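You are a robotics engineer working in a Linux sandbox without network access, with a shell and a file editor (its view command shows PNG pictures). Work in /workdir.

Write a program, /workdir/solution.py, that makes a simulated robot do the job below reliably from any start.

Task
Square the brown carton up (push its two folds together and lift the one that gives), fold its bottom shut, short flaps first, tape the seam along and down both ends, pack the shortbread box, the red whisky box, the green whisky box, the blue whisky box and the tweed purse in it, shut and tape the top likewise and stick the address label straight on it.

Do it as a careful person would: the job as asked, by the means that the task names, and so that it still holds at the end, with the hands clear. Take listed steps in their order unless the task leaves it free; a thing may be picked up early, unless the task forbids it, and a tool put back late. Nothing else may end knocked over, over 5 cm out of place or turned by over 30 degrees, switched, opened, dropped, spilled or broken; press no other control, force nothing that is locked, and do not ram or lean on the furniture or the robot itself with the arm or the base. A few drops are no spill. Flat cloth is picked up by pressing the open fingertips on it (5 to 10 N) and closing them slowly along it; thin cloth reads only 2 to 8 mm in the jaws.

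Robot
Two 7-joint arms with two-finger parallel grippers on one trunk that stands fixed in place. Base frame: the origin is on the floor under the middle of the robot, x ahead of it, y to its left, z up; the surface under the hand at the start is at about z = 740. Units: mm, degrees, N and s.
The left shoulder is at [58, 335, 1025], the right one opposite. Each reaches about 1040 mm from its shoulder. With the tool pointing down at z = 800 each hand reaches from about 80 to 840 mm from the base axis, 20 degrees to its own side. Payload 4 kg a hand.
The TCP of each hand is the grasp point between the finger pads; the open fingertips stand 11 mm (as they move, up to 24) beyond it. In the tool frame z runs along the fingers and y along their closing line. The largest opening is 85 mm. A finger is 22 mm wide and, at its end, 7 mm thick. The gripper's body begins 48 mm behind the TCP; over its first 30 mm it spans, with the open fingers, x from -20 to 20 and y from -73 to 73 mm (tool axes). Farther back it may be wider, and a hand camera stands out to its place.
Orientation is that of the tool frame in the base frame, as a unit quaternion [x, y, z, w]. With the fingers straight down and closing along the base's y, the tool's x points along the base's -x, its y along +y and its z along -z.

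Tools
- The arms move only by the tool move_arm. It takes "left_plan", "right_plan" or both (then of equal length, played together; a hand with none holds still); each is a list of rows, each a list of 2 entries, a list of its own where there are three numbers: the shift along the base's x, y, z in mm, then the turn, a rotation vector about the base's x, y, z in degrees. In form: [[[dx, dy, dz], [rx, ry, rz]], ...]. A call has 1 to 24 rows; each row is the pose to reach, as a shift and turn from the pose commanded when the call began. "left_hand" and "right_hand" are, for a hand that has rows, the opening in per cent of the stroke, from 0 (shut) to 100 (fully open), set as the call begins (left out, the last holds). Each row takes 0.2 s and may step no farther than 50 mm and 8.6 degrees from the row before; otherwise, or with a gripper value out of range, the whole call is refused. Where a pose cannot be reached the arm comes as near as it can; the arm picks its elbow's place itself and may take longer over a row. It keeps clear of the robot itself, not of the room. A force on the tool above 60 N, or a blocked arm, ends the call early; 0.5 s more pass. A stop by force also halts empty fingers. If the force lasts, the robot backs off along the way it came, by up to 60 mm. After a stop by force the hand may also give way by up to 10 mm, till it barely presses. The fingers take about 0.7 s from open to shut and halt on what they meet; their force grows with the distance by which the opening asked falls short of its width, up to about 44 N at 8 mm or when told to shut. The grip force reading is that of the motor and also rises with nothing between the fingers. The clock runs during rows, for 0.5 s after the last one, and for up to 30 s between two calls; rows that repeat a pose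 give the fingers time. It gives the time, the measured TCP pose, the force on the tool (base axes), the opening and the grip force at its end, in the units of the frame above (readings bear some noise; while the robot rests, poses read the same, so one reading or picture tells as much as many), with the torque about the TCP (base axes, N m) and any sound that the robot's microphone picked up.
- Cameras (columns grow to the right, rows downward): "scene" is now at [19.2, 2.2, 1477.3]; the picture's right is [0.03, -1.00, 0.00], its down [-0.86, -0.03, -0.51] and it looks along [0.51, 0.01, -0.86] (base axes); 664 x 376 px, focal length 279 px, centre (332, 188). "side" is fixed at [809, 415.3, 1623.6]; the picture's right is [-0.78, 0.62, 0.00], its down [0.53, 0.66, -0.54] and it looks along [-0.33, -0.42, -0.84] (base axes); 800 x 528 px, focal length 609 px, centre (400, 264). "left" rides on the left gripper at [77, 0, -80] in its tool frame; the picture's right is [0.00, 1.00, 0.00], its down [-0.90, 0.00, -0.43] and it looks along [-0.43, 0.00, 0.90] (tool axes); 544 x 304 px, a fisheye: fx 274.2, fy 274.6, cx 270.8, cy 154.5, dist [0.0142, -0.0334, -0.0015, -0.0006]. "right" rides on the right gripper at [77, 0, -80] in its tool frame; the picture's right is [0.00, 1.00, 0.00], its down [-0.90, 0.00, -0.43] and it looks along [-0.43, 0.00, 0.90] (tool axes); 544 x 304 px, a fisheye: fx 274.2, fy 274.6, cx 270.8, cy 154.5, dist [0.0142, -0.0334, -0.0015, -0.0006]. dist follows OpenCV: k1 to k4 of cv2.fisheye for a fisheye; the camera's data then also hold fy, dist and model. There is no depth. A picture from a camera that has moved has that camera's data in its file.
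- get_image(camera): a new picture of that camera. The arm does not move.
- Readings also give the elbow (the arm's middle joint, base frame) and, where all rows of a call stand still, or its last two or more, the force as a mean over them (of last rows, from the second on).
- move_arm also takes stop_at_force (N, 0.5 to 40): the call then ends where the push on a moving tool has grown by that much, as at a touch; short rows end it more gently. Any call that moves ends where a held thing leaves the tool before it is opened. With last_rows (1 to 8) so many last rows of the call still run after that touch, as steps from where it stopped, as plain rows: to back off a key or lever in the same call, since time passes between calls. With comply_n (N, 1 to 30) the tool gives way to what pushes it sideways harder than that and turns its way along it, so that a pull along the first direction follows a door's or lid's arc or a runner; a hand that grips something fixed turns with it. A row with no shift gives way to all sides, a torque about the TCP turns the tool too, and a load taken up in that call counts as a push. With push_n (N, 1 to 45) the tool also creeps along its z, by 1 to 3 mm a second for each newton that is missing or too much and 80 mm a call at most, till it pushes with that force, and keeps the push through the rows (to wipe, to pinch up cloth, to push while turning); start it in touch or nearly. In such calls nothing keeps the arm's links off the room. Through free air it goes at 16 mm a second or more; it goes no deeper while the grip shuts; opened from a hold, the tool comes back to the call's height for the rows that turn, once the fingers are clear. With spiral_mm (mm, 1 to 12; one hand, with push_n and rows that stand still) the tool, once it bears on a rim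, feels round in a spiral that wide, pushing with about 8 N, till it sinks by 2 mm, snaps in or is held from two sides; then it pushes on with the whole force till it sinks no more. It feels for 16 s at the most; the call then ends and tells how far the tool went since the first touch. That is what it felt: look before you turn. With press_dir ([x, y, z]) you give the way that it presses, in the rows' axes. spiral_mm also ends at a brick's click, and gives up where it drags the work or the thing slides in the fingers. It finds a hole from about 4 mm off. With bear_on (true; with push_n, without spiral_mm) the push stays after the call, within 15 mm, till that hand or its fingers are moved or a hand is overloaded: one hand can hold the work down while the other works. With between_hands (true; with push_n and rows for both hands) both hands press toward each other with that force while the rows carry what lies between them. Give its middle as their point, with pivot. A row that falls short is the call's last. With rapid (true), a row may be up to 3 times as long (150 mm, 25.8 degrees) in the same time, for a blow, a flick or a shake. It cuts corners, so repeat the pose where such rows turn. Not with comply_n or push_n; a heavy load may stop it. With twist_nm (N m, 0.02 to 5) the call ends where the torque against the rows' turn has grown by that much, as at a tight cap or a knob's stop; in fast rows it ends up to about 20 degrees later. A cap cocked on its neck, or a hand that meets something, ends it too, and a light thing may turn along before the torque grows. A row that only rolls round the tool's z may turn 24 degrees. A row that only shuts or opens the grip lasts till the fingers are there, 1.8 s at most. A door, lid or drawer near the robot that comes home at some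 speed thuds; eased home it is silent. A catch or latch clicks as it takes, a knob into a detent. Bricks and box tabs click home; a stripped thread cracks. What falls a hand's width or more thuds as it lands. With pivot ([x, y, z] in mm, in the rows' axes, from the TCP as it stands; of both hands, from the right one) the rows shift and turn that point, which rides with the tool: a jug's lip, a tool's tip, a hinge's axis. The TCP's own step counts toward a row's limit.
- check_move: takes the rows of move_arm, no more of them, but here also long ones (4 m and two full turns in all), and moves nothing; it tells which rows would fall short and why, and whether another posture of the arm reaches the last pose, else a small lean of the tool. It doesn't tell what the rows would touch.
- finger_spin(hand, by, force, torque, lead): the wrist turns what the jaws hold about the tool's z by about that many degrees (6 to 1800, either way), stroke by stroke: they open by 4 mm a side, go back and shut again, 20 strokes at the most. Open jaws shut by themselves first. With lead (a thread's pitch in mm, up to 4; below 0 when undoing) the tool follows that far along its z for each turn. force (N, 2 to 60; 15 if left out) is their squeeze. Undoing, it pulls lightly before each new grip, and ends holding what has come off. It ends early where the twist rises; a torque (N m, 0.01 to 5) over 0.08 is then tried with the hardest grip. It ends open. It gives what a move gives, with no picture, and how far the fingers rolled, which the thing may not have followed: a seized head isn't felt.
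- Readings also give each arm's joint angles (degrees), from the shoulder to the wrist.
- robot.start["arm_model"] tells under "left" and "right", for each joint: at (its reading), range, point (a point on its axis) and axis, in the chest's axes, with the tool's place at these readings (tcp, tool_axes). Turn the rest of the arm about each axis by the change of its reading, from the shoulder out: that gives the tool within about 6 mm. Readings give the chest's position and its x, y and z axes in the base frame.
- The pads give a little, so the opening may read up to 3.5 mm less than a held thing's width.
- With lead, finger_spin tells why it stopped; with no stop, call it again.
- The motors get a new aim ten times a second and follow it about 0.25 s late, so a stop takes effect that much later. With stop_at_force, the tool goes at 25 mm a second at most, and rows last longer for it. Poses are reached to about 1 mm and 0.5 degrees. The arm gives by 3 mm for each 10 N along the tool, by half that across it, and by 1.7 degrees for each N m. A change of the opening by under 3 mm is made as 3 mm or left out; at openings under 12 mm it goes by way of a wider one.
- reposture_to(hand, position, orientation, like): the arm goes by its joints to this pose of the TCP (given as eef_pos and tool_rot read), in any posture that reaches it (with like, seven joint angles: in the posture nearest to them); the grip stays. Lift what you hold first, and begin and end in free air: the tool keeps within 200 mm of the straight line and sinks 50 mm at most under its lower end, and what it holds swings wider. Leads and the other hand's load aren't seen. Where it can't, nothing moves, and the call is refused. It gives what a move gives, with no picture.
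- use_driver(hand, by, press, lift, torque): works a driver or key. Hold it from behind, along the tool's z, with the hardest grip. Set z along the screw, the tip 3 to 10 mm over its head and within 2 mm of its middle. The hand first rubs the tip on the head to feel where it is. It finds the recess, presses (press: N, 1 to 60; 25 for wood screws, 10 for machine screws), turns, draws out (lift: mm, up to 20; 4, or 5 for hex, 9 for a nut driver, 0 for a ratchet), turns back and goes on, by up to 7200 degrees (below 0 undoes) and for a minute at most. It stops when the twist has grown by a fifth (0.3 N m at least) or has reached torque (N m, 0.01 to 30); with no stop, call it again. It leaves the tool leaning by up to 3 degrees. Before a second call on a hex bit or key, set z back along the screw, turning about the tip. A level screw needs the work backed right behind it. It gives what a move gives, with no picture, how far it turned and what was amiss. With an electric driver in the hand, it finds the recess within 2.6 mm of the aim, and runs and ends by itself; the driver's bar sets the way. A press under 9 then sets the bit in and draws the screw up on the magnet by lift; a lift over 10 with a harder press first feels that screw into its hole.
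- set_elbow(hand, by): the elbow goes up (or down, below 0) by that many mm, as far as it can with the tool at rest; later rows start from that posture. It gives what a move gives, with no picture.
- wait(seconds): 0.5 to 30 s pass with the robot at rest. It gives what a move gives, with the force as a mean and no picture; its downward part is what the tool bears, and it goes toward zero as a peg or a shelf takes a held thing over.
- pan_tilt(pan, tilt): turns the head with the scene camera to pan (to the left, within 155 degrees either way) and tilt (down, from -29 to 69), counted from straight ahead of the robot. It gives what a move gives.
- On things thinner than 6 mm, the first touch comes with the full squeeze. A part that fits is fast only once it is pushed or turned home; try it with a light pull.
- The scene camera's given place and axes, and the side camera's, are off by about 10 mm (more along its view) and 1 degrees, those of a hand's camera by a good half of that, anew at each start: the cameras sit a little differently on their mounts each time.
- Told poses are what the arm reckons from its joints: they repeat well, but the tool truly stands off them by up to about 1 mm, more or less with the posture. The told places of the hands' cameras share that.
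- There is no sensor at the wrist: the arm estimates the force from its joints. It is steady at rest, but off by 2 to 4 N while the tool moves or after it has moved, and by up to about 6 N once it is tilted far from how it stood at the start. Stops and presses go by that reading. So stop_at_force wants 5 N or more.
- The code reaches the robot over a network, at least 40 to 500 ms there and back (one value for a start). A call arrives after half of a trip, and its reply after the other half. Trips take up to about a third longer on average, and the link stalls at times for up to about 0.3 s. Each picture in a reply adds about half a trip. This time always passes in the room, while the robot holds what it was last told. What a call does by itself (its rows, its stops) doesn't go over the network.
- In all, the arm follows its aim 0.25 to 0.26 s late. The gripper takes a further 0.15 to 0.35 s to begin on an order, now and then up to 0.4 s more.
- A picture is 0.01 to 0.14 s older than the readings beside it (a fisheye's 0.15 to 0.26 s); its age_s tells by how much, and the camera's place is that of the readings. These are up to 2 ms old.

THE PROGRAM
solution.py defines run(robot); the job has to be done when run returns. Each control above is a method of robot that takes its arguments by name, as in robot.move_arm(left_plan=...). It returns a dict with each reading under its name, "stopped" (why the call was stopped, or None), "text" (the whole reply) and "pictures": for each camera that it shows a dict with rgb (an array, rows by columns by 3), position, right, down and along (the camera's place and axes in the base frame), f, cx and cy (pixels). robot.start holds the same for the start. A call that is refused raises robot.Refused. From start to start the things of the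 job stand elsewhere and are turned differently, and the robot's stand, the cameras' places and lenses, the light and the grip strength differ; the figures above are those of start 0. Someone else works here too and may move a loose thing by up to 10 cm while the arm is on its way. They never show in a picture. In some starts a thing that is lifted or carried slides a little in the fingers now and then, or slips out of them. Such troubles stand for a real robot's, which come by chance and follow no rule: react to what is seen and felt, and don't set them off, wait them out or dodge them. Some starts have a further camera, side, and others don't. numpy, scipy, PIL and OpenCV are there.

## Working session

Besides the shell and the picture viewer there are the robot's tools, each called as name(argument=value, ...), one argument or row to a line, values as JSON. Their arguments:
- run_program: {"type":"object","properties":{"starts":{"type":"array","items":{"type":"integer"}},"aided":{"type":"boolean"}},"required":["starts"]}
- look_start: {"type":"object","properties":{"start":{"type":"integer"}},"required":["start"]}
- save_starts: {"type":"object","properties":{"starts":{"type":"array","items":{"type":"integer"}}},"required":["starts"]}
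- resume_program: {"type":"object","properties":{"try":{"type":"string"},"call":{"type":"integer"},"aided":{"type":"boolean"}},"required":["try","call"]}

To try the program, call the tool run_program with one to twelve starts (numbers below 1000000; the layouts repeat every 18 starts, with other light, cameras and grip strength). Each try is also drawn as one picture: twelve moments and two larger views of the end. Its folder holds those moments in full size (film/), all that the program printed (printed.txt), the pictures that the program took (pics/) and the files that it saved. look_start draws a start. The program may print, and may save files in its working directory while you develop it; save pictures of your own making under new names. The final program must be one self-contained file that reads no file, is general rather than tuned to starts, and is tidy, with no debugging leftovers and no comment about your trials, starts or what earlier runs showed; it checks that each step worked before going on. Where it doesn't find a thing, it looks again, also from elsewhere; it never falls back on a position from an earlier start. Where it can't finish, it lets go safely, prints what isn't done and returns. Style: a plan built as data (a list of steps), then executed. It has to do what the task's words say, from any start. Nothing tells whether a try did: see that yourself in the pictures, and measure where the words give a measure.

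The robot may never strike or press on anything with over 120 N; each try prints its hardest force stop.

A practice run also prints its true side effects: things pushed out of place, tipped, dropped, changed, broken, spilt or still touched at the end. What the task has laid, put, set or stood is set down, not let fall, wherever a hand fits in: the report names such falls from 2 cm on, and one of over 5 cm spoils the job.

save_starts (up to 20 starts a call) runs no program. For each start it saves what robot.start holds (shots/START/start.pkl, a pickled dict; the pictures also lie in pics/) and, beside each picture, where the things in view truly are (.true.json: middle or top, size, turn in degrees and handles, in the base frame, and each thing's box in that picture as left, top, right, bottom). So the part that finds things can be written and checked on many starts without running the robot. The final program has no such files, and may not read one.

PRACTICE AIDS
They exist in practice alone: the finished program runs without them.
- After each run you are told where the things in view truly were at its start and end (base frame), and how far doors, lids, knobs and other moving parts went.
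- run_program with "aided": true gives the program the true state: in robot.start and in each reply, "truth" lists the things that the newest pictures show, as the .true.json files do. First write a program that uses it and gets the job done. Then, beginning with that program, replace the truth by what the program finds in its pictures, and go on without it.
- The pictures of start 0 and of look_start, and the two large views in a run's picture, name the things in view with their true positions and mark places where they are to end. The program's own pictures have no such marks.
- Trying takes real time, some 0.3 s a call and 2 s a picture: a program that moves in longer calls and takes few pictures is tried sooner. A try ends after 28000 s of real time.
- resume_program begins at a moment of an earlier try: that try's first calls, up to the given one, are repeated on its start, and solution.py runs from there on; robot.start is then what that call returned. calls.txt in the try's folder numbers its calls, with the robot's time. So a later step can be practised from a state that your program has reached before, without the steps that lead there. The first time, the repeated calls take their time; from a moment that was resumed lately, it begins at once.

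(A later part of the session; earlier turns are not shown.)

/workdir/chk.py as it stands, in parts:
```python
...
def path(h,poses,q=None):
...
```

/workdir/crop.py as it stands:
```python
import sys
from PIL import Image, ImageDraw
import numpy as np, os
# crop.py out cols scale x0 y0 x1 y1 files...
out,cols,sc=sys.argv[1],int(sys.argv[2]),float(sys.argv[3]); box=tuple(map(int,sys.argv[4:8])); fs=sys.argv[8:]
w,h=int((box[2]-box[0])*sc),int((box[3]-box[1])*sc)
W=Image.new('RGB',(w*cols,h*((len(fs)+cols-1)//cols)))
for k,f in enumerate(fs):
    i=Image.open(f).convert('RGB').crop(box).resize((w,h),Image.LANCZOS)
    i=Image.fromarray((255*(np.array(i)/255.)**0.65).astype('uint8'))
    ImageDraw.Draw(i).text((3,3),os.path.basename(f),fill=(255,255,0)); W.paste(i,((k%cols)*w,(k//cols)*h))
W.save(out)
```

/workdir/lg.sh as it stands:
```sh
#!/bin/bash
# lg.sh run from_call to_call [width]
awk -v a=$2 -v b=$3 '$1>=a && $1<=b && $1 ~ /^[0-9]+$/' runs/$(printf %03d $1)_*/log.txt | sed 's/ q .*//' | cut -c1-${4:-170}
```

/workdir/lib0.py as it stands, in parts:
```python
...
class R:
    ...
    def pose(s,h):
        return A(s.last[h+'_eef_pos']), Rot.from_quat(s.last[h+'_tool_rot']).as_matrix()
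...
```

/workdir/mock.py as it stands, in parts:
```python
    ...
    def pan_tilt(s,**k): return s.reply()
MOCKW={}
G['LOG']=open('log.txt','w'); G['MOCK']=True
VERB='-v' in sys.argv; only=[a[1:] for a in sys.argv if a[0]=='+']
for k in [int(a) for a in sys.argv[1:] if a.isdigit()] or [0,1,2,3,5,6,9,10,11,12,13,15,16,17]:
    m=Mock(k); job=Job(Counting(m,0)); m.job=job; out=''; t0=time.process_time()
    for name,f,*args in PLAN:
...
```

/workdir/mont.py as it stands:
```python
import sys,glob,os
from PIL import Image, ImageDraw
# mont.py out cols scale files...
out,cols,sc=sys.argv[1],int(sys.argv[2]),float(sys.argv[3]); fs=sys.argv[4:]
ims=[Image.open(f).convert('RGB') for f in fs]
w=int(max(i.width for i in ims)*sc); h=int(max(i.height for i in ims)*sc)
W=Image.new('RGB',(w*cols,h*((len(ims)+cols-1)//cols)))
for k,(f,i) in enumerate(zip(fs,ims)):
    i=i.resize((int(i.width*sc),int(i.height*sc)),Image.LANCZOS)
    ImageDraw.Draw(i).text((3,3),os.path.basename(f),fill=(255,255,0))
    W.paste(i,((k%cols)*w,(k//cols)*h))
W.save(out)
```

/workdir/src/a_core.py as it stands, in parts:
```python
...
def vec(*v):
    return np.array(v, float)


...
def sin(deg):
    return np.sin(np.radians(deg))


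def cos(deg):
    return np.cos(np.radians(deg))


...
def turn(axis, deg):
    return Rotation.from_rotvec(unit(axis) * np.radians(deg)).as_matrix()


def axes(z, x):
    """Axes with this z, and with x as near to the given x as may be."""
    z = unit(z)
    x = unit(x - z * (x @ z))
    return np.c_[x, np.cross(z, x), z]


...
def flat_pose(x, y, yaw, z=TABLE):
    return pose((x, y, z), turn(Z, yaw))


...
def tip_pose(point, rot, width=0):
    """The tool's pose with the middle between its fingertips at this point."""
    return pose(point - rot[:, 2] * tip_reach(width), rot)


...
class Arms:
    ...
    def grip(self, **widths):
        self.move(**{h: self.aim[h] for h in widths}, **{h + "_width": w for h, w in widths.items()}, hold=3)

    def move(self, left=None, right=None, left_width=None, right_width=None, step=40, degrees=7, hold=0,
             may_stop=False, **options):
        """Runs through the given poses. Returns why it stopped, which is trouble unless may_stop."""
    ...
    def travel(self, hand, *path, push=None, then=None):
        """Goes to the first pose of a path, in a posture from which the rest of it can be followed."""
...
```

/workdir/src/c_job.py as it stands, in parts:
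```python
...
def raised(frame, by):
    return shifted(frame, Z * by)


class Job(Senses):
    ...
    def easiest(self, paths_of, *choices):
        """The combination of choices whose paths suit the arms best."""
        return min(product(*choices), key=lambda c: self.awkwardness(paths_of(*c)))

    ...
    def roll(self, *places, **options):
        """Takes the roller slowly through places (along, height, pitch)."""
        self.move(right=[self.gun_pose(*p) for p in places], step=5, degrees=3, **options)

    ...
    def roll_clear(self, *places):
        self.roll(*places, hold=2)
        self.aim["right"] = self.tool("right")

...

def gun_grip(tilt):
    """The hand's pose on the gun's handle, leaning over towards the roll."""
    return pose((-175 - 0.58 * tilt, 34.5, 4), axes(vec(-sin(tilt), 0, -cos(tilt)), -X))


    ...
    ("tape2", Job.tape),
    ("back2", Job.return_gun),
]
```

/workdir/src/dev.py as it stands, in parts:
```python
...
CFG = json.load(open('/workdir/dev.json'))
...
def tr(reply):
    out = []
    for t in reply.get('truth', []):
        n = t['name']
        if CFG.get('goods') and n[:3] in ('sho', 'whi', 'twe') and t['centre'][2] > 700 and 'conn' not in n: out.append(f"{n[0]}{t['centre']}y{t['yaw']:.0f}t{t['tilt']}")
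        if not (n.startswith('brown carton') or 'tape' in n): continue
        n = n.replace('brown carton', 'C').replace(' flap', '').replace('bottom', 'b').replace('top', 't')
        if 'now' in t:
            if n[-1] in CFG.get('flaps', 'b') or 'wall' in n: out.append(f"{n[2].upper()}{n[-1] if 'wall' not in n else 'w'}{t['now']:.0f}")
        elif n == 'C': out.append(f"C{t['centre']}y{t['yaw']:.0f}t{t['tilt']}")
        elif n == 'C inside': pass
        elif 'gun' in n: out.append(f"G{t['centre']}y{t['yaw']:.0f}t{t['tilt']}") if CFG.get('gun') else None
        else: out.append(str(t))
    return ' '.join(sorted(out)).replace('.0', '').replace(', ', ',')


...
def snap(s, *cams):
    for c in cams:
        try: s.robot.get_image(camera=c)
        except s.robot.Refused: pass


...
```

resume_program(
  try="046_start0",
  call=325,
  aided=true,
)

```text
start 0: the program ran to its end; ended at 963 s after 47 calls; force stops 0; side effects: none; picture: runs/049_start0/film.png
truly, at the start (base frame, mm): brown carton middle [483.0, -17.0, 742.0], turned -86.0 degrees; shortbread box middle [566.0, 215.0, 758.0], turned -105.0 degrees; brown carton inside top [439.0, -21.0, 818.0], turned -86.0 degrees; whisky box middle [333.0, 197.0, 758.0], turned 94.0 degrees; whisky box middle [403.0, 183.0, 758.0], turned -85.0 degrees; whisky box middle [678.0, 57.0, 758.0], turned -149.0 degrees; tweed purse middle [722.0, 212.0, 752.0], turned 54.0 degrees; address label middle [710.0, -386.0, 815.0], turned -101.0 degrees; brown carton back bottom flap middle [406.0, -173.0, 751.0], turned to 0.0 degrees (shut 90.0, open 0.0); brown carton back wall middle [495.0, -167.0, 751.0], turned to 178.0 degrees (shut 90.0, open 0.0); blue connector middle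 [495.0, 341.0, 748.0], turned 176.0 degrees; red connector middle [445.0, 344.0, 748.0], turned 176.0 degrees; white connector middle [395.0, 347.0, 748.0], turned 176.0 degrees; brown carton back top flap middle [583.0, -160.0, 751.0], turned to 0.0 degrees (shut 90.0, open 0.0); yellow connector middle [348.0, 350.0, 748.0], turned 176.0 degrees; red tape gun middle [486.0, -361.0, 769.0], turned -9.0 degrees
truly, at the end (base frame, mm): brown carton middle [566.0, 185.0, 792.0], turned -50.0 degrees; address label middle [710.0, -386.0, 815.0], turned -101.0 degrees; leaflet middle [857.0, -92.0, 873.0], turned -95.0 degrees; brown carton right wall middle [578.0, 51.0, 792.0], turned to 90.9 degrees (shut 90.0, open 0.0); brown carton right top flap middle [554.0, 81.0, 839.0], turned to 90.0 degrees (shut 90.0, open 0.0); brown carton left top flap middle [459.0, 193.0, 839.0], turned to 90.0 degrees (shut 90.0, open 0.0); label stand middle [735.0, -391.0, 777.0], turned -101.0 degrees; brown carton left wall middle [435.0, 223.0, 792.0], turned to 90.9 degrees (shut 90.0, open 0.0); red tape gun middle [487.0, -361.0, 769.0], turned -9.0 degrees; brown carton front top flap middle [537.0, 161.0, 843.0], turned to 90.3 degrees (shut 90.0, open 0.0); white connector middle [395.0, 347.0, 748.0], turned 176.0 degrees; yellow connector middle [348.0, 350.0, 748.0], turned 176.0 degrees; brown carton back top flap middle [476.0, 113.0, 843.0], turned to 90.3 degrees (shut 90.0, open 0.0); red connector middle [445.0, 344.0, 748.0], turned 176.0 degrees; blue connector middle [495.0, 341.0, 748.0], turned 176.0 degrees; brown carton back wall middle [446.0, 89.0, 792.0], turned to 89.1 degrees (shut 90.0, open 0.0)
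truly, parts that move: brown carton back bottom flap turns from 90 (shut) to 0 (open) degrees: 0 at the start, 0 to 0 on the way, 0 at the end; brown carton back wall turns from 90 (shut) to 0 (open) degrees: 178 at the start, 89.1 to 178 on the way, 89.1 at the end; brown carton back top flap turns from 90 (shut) to 0 (open) degrees: 0 at the start, 0 to 90.3 on the way, 90.3 at the end; brown carton left top flap turns from 90 (shut) to 0 (open) degrees: 89.7 at the start, 89.7 to 90 on the way, 90 at the end; brown carton left wall turns from 90 (shut) to 0 (open) degrees: 90.9 at the start, 90.9 to 90.9 on the way, 90.9 at the end; brown carton front top flap turns from 90 (shut) to 0 (open) degrees: 90 at the start, 90 to 90.3 on the way, 90.3 at the end; brown carton right top flap turns from 90 (shut) to 0 (open) degrees: 89.7 at the start, 89.7 to 90 on the way, 90 at the end; brown carton right wall turns from 90 (shut) to 0 (open) degrees: 90.9 at the start, 90.9 to 90.9 on the way, 90.9 at the end
== tape2 from call 325 t=842.5
carton off [0. 0.] 0.0
wall 121 4.0 [123.5 -38.8]
329 ['heard: rip']
wall 117.0 1.3 [122.9 -40.2]
330 ['heard: rip']
wall 115.0 0.7 [122.6 -41.2]
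331 ['heard: rip']
333 ['heard: rip']
334 ['heard: rip, rip, rip']
335 ['heard: rip']
336 ['stopped in row 2 (left hand): the held thing left the tool']
340 ['heard: rip, rip, rip, rip']
341 ['heard: rip']
344 ['heard: rip']
wall -120.4 2.2 [-126.3  -12.6]
wall -118.2 -1.0 [-123.1  -12.2]
346 ['heard: rip']
[-122.2  -48.3] [-2.8  4.1 -0.7] 22.4
347 ['heard: snap']
== back2 from call 350 t=904.0
== END call 358 t=926.3
[ 640. -210.  880.] the right arm finds no way
```

```bash
cd /workdir; P=runs/049_start0/pics; python crop.py v/m.png 2 1.7 0 0 544 304 $P/*left.png $P/*right.png
```

```text
(no output)
```

View /workdir/v/m.png

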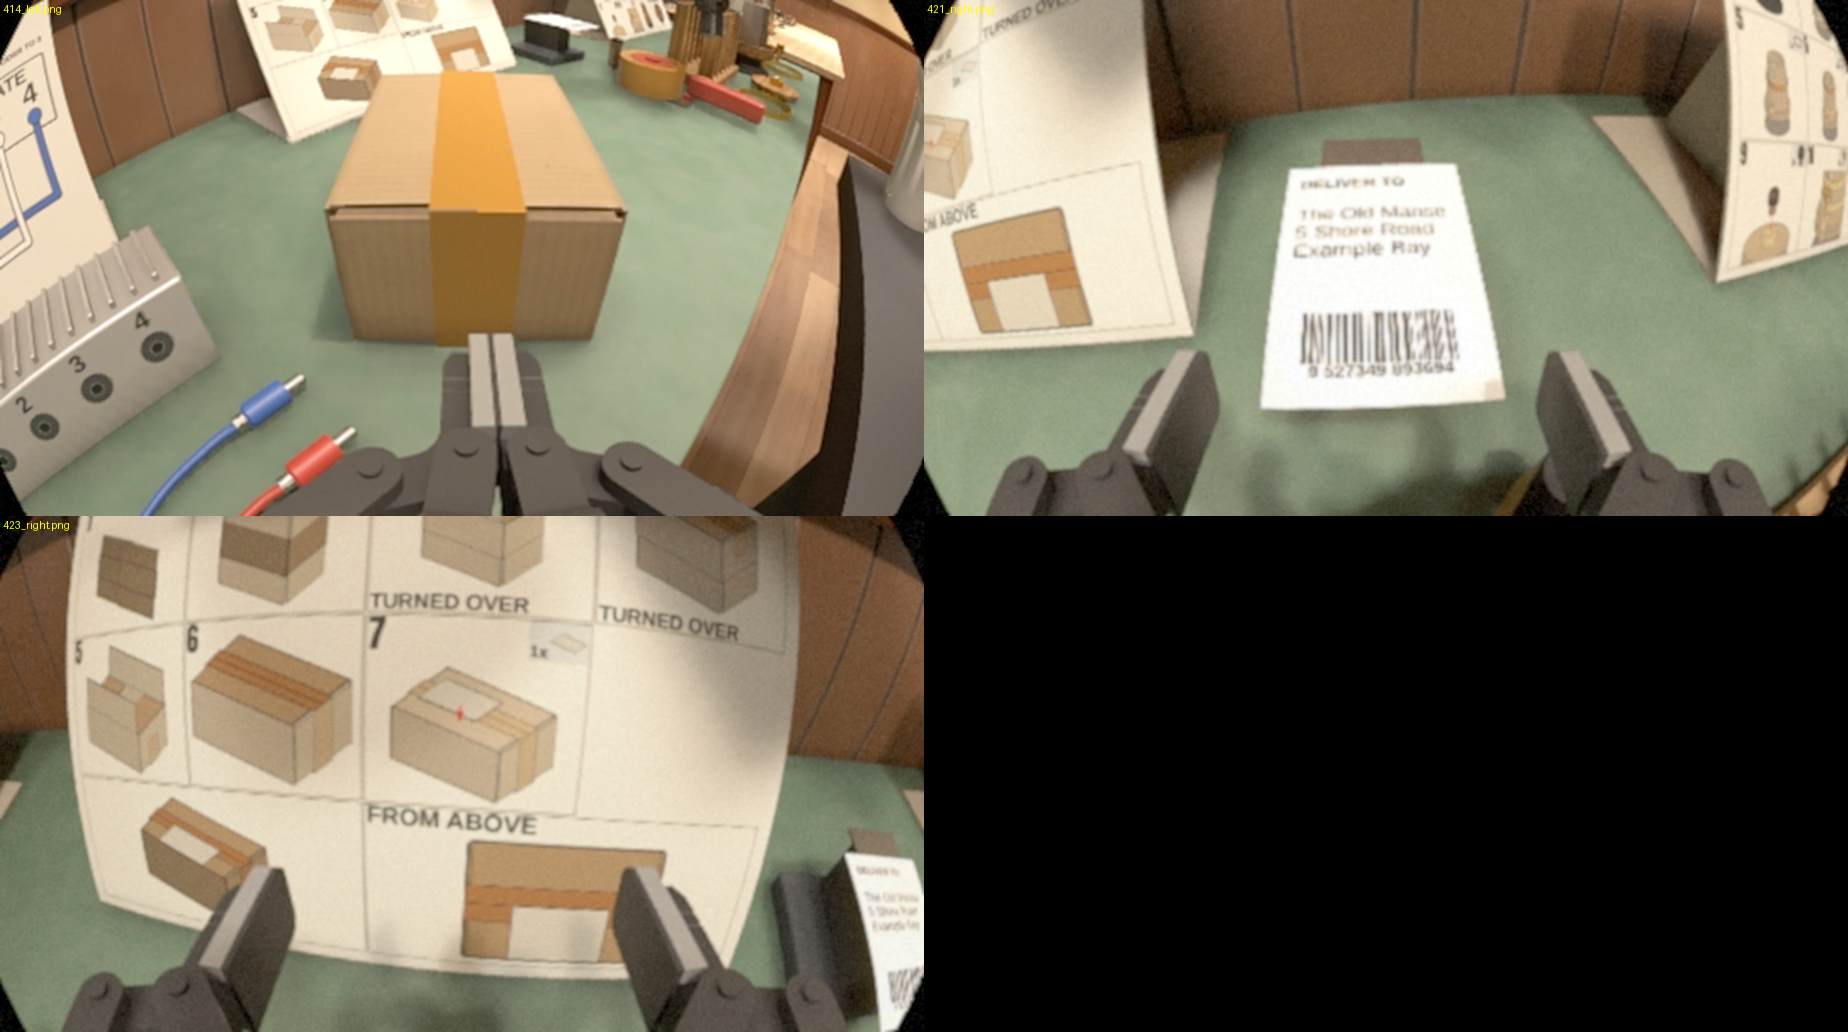

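```bash
cd /workdir
python - <<'E'
s=open('/workdir/src/c_job.py').read()
s=s.replace('''

def gun_grip(tilt):''','''
    # ------------------------------------------------------------ the label

    def take_label(self):
        label = self.find_label()

        def paths(yaw, side):
            grasp = label @ label_grip(yaw, side)
            return {"right": [raised(grasp @ pose((0, 0, -50)), 60), grasp @ pose((0, 0, -45)), grasp]}

        choice = self.easiest(paths, (-45,), (1, -1))
        path, self.in_hand = paths(*choice)["right"], label_grip(*choice)
        self.grip(right=24)
        self.travel("right", *path)
        self.move(right=path[1], step=15)
        self.snap("right", "side")
        self.move(right=path[2], step=8)
        self.snap("right")
        self.grip(right=0)
        self.snap("right")
        self.move(right=[raised(path[2], 20), raised(path[2], 80)], step=6)
        self.snap("right", "side", "scene")


def label_grip(yaw, side):
    """The hand's pose on the label's near left corner; the label's x runs along it, away from the robot."""
    ahead = turn(Z, yaw) @ vec(cos(6), 0, -sin(6))
    return tip_pose(vec(-42, 16, -1), axes(ahead, side * np.cross(Z, ahead)))


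def gun_grip(tilt):''')
s=s.replace('''    ("back2", Job.return_gun),
''','''    ("back2", Job.return_gun),
    ("label", Job.take_label),
''')
open('/workdir/src/c_job.py','w').write(s)
d=open('/workdir/src/dev.py').read()
d=d.replace("        if not (n.startswith('brown","        if CFG.get('label') and 'label' in n: out.append(f\"{n[:3]}{t['centre']}y{t['yaw']:.0f}t{t['tilt']}s{t['size']}\")\n        if CFG.get('label'): continue\n        if not (n.startswith('brown")
open('/workdir/src/dev.py','w').write(d)
E
cat >> src/b_truth.py <<'E'

    def find_label(self):
        l = [t for t in self.state.get("truth", []) + self.robot.start["truth"] if t["name"] == "address label"]
        l = l[0] if l else dict(centre=[710, -386, 815], yaw=-101)
        return flat_pose(*l["centre"][:2], l["yaw"] + 90, 815)
E
python mk.py '49:END>label' label=1 snap=0; python mock.py -v +label 0 | tail -1 | sed 's/.*label/label/'; grep easiest /tmp/mock/log.txt | tail -1
```

```text
resume 049_start0 357
0 t=317 cpu=6  tape1: TROUBLE the gun does not meet the carton's end [839, 834] gun1{roomr=-45} ready1{roomr=-27}
  easiest 7:[15,-1] 10:[25,-1] 14:[35,-1]
```

```bash
cd /workdir && python - <<'E'
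s=open('mock.py').read()
s=s.replace("MOCKW={}\n","""MOCKW={}
def press_wall(s,along,height,pitch):
    s.roll_clear((along+7*np.sign(along),height,pitch)); s.roll((along,height,pitch)); return along
Job.press_wall=press_wall
""")
open('mock.py','w').write(s)
E
python mock.py -v +label 0 | tail -1 | sed 's/.*label/label/'; grep easiest /tmp/mock/log.txt | tail -1
```

```text
label{arms=162 Jr=22 roomr=-53 tabr=8}
  easiest 1180:[-45,-1] 1180:[-45,1]
```

resume_program(
  try="049_start0",
  call=357,
  aided=true,
)

```text
start 0: the program ran to its end; ended at 944 s after 14 calls; force stops 0; side effects: parcel label is still touched; picture: runs/050_start0/film.png
truly, at the start (base frame, mm): brown carton middle [483.0, -17.0, 742.0], turned -86.0 degrees; shortbread box middle [566.0, 215.0, 758.0], turned -105.0 degrees; brown carton inside top [439.0, -21.0, 818.0], turned -86.0 degrees; whisky box middle [333.0, 197.0, 758.0], turned 94.0 degrees; whisky box middle [403.0, 183.0, 758.0], turned -85.0 degrees; whisky box middle [678.0, 57.0, 758.0], turned -149.0 degrees; tweed purse middle [722.0, 212.0, 752.0], turned 54.0 degrees; address label middle [710.0, -386.0, 815.0], turned -101.0 degrees; brown carton back bottom flap middle [406.0, -173.0, 751.0], turned to 0.0 degrees (shut 90.0, open 0.0); brown carton back wall middle [495.0, -167.0, 751.0], turned to 178.0 degrees (shut 90.0, open 0.0); blue connector middle [495.0, 341.0, 748.0], turned 176.0 degrees; red connector middle [445.0, 344.0, 748.0], turned 176.0 degrees; white connector middle [395.0, 347.0, 748.0], turned 176.0 degrees; brown carton back top flap middle [583.0, -160.0, 751.0], turned to 0.0 degrees (shut 90.0, open 0.0); yellow connector middle [348.0, 350.0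, 748.0], turned 176.0 degrees; red tape gun middle [486.0, -361.0, 769.0], turned -9.0 degrees
truly, at the end (base frame, mm): brown carton middle [566.0, 185.0, 792.0], turned -50.0 degrees; tweed purse middle [525.0, 113.0, 795.0], turned -140.0 degrees; address label middle [706.0, -383.0, 875.0], turned -101.0 degrees; brown carton front top flap middle [537.0, 161.0, 843.0], turned to 90.3 degrees (shut 90.0, open 0.0); label stand middle [735.0, -391.0, 777.0], turned -101.0 degrees; brown carton right top flap middle [554.0, 81.0, 839.0], turned to 90.0 degrees (shut 90.0, open 0.0); brown carton left top flap middle [459.0, 193.0, 839.0], turned to 90.0 degrees (shut 90.0, open 0.0); brown carton back top flap middle [476.0, 113.0, 843.0], turned to 90.3 degrees (shut 90.0, open 0.0); red tape gun middle [487.0, -361.0, 769.0], turned -9.0 degrees; brown carton left wall middle [435.0, 223.0, 792.0], turned to 90.9 degrees (shut 90.0, open 0.0); brown carton right wall middle [578.0, 51.0, 792.0], turned to 90.9 degrees (shut 90.0, open 0.0); oak stave middle [522.0, -491.0, 815.0], turned -4.0 degrees; brown carton back wall middle [446.0, 89.0, 792.0], turned to 89.1 degrees (shut 90.0, open 0.0); blue connector middle [495.0, 341.0, 748.0], turned 176.0 degrees; oak stave middle [519.0, -528.0, 815.0], turned -4.0 degrees; oak stave middle [458.0, -487.0, 815.0], turned -4.0 degrees
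truly, parts that move: brown carton back bottom flap turns from 90 (shut) to 0 (open) degrees: 0 at the start, 0 to 0 on the way, 0 at the end; brown carton back wall turns from 90 (shut) to 0 (open) degrees: 178 at the start, 89.1 to 178 on the way, 89.1 at the end; brown carton back top flap turns from 90 (shut) to 0 (open) degrees: 0 at the start, 0 to 90.3 on the way, 90.3 at the end; brown carton left top flap turns from 90 (shut) to 0 (open) degrees: 89.7 at the start, 89.7 to 90 on the way, 90 at the end; brown carton left wall turns from 90 (shut) to 0 (open) degrees: 90.9 at the start, 90.9 to 90.9 on the way, 90.9 at the end; brown carton front top flap turns from 90 (shut) to 0 (open) degrees: 90 at the start, 90 to 90.3 on the way, 90.3 at the end; brown carton right top flap turns from 90 (shut) to 0 (open) degrees: 89.7 at the start, 89.7 to 90 on the way, 90 at the end; brown carton right wall turns from 90 (shut) to 0 (open) degrees: 90.9 at the start, 90.9 to 90.9 on the way, 90.9 at the end
== label from call 357 t=926.3
== END call 371 t=943.1
```

```bash
cd /workdir; ./lg.sh 50 357 400 220 | sed 's/^\([0-9]*\) l[^ ]* F[^ ]* w[0-9]*/\1/'; P=runs/050_start0/pics; python crop.py v/m1.png 2 1.2 0 0 544 304 $P/*right.png;  python crop.py v/m2.png 2 2.1 60 60 370 260 $P/*side.png; python mont.py v/m.png 1 1 v/m1.png v/m2.png
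```

```text
358 r444,-371,881 F0,2,0 w24 add[710,-386,815]y-101t0s[76,114,0] 
359 r670,-280,1022 F2,0,0 w24 add[710,-386,815]y-101t0s[76,114,0] lab[735,-391,777]y-101t0s[100,118,75] 
360 r631,-302,881 F2,1,1 w24 add[710,-386,815]y-101t0s[76,114,0] lab[735,-391,777]y-101t0s[100,118,75] 
361 r634,-306,821 F1,0,0 w24 add[710,-386,815]y-101t0s[76,114,0] lab[735,-391,777]y-101t0s[100,118,75] 
364 r659,-344,816 F1,0,-1 w24 add[710,-386,815]y-101t0s[76,114,0] lab[735,-391,777]y-101t0s[100,118,75] 
366 r659,-343,819 F1,-1,3 w1 add[710,-386,817]y-101t0s[76,114,0] lab[735,-391,777]y-101t0s[100,118,75] 
368 r658,-342,894 F2,0,-1 w0 add[706,-383,875]y-101t22s[76,114,0] lab[735,-391,777]y-101t0s[100,118,75] 
```

View /workdir/v/m.png

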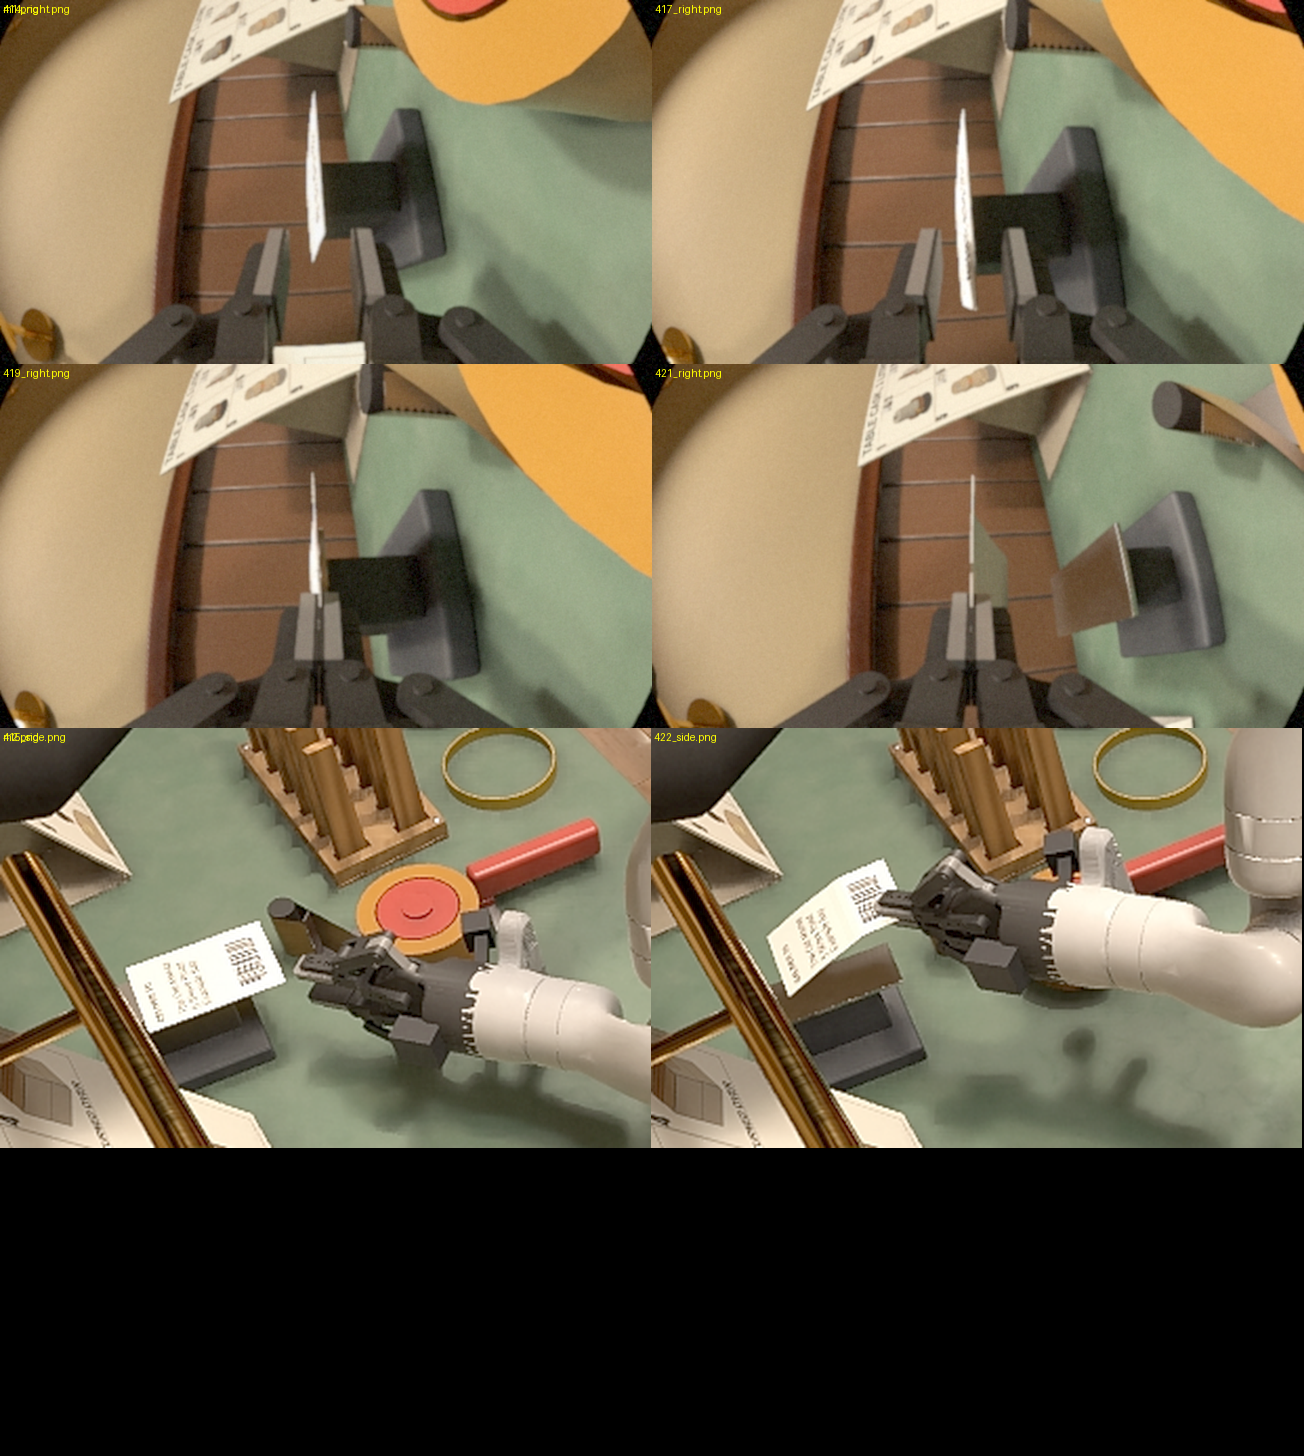

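```bash
cd /workdir && wc -l src/*.py *.py
```

```text
   405 src/a_core.py
    67 src/b_truth.py
   520 src/c_job.py
    95 src/dev.py
    38 camu.py
    11 chk.py
    12 crop.py
    32 kin.py
    22 kstudy.py
    22 kstudy2.py
    23 kstudy3.py
    13 kstudy4.py
    19 kstudy5.py
    19 kstudy6.py
    35 kstudy7.py
    10 kstudy8.py
    27 lay.py
   258 lib0.py
    22 mk.py
    53 mock.py
    12 mont.py
    11 post.py
    24 pre.py
  1087 solution.py
    22 t1.py
     8 t2.py
    16 t3.py
    17 t4.py
    35 t5.py
    16 t6.py
     0 t6b.py
     5 t7.py
     3 t8.py
    13 tab.py
    17 tri.py
  2989 total
```

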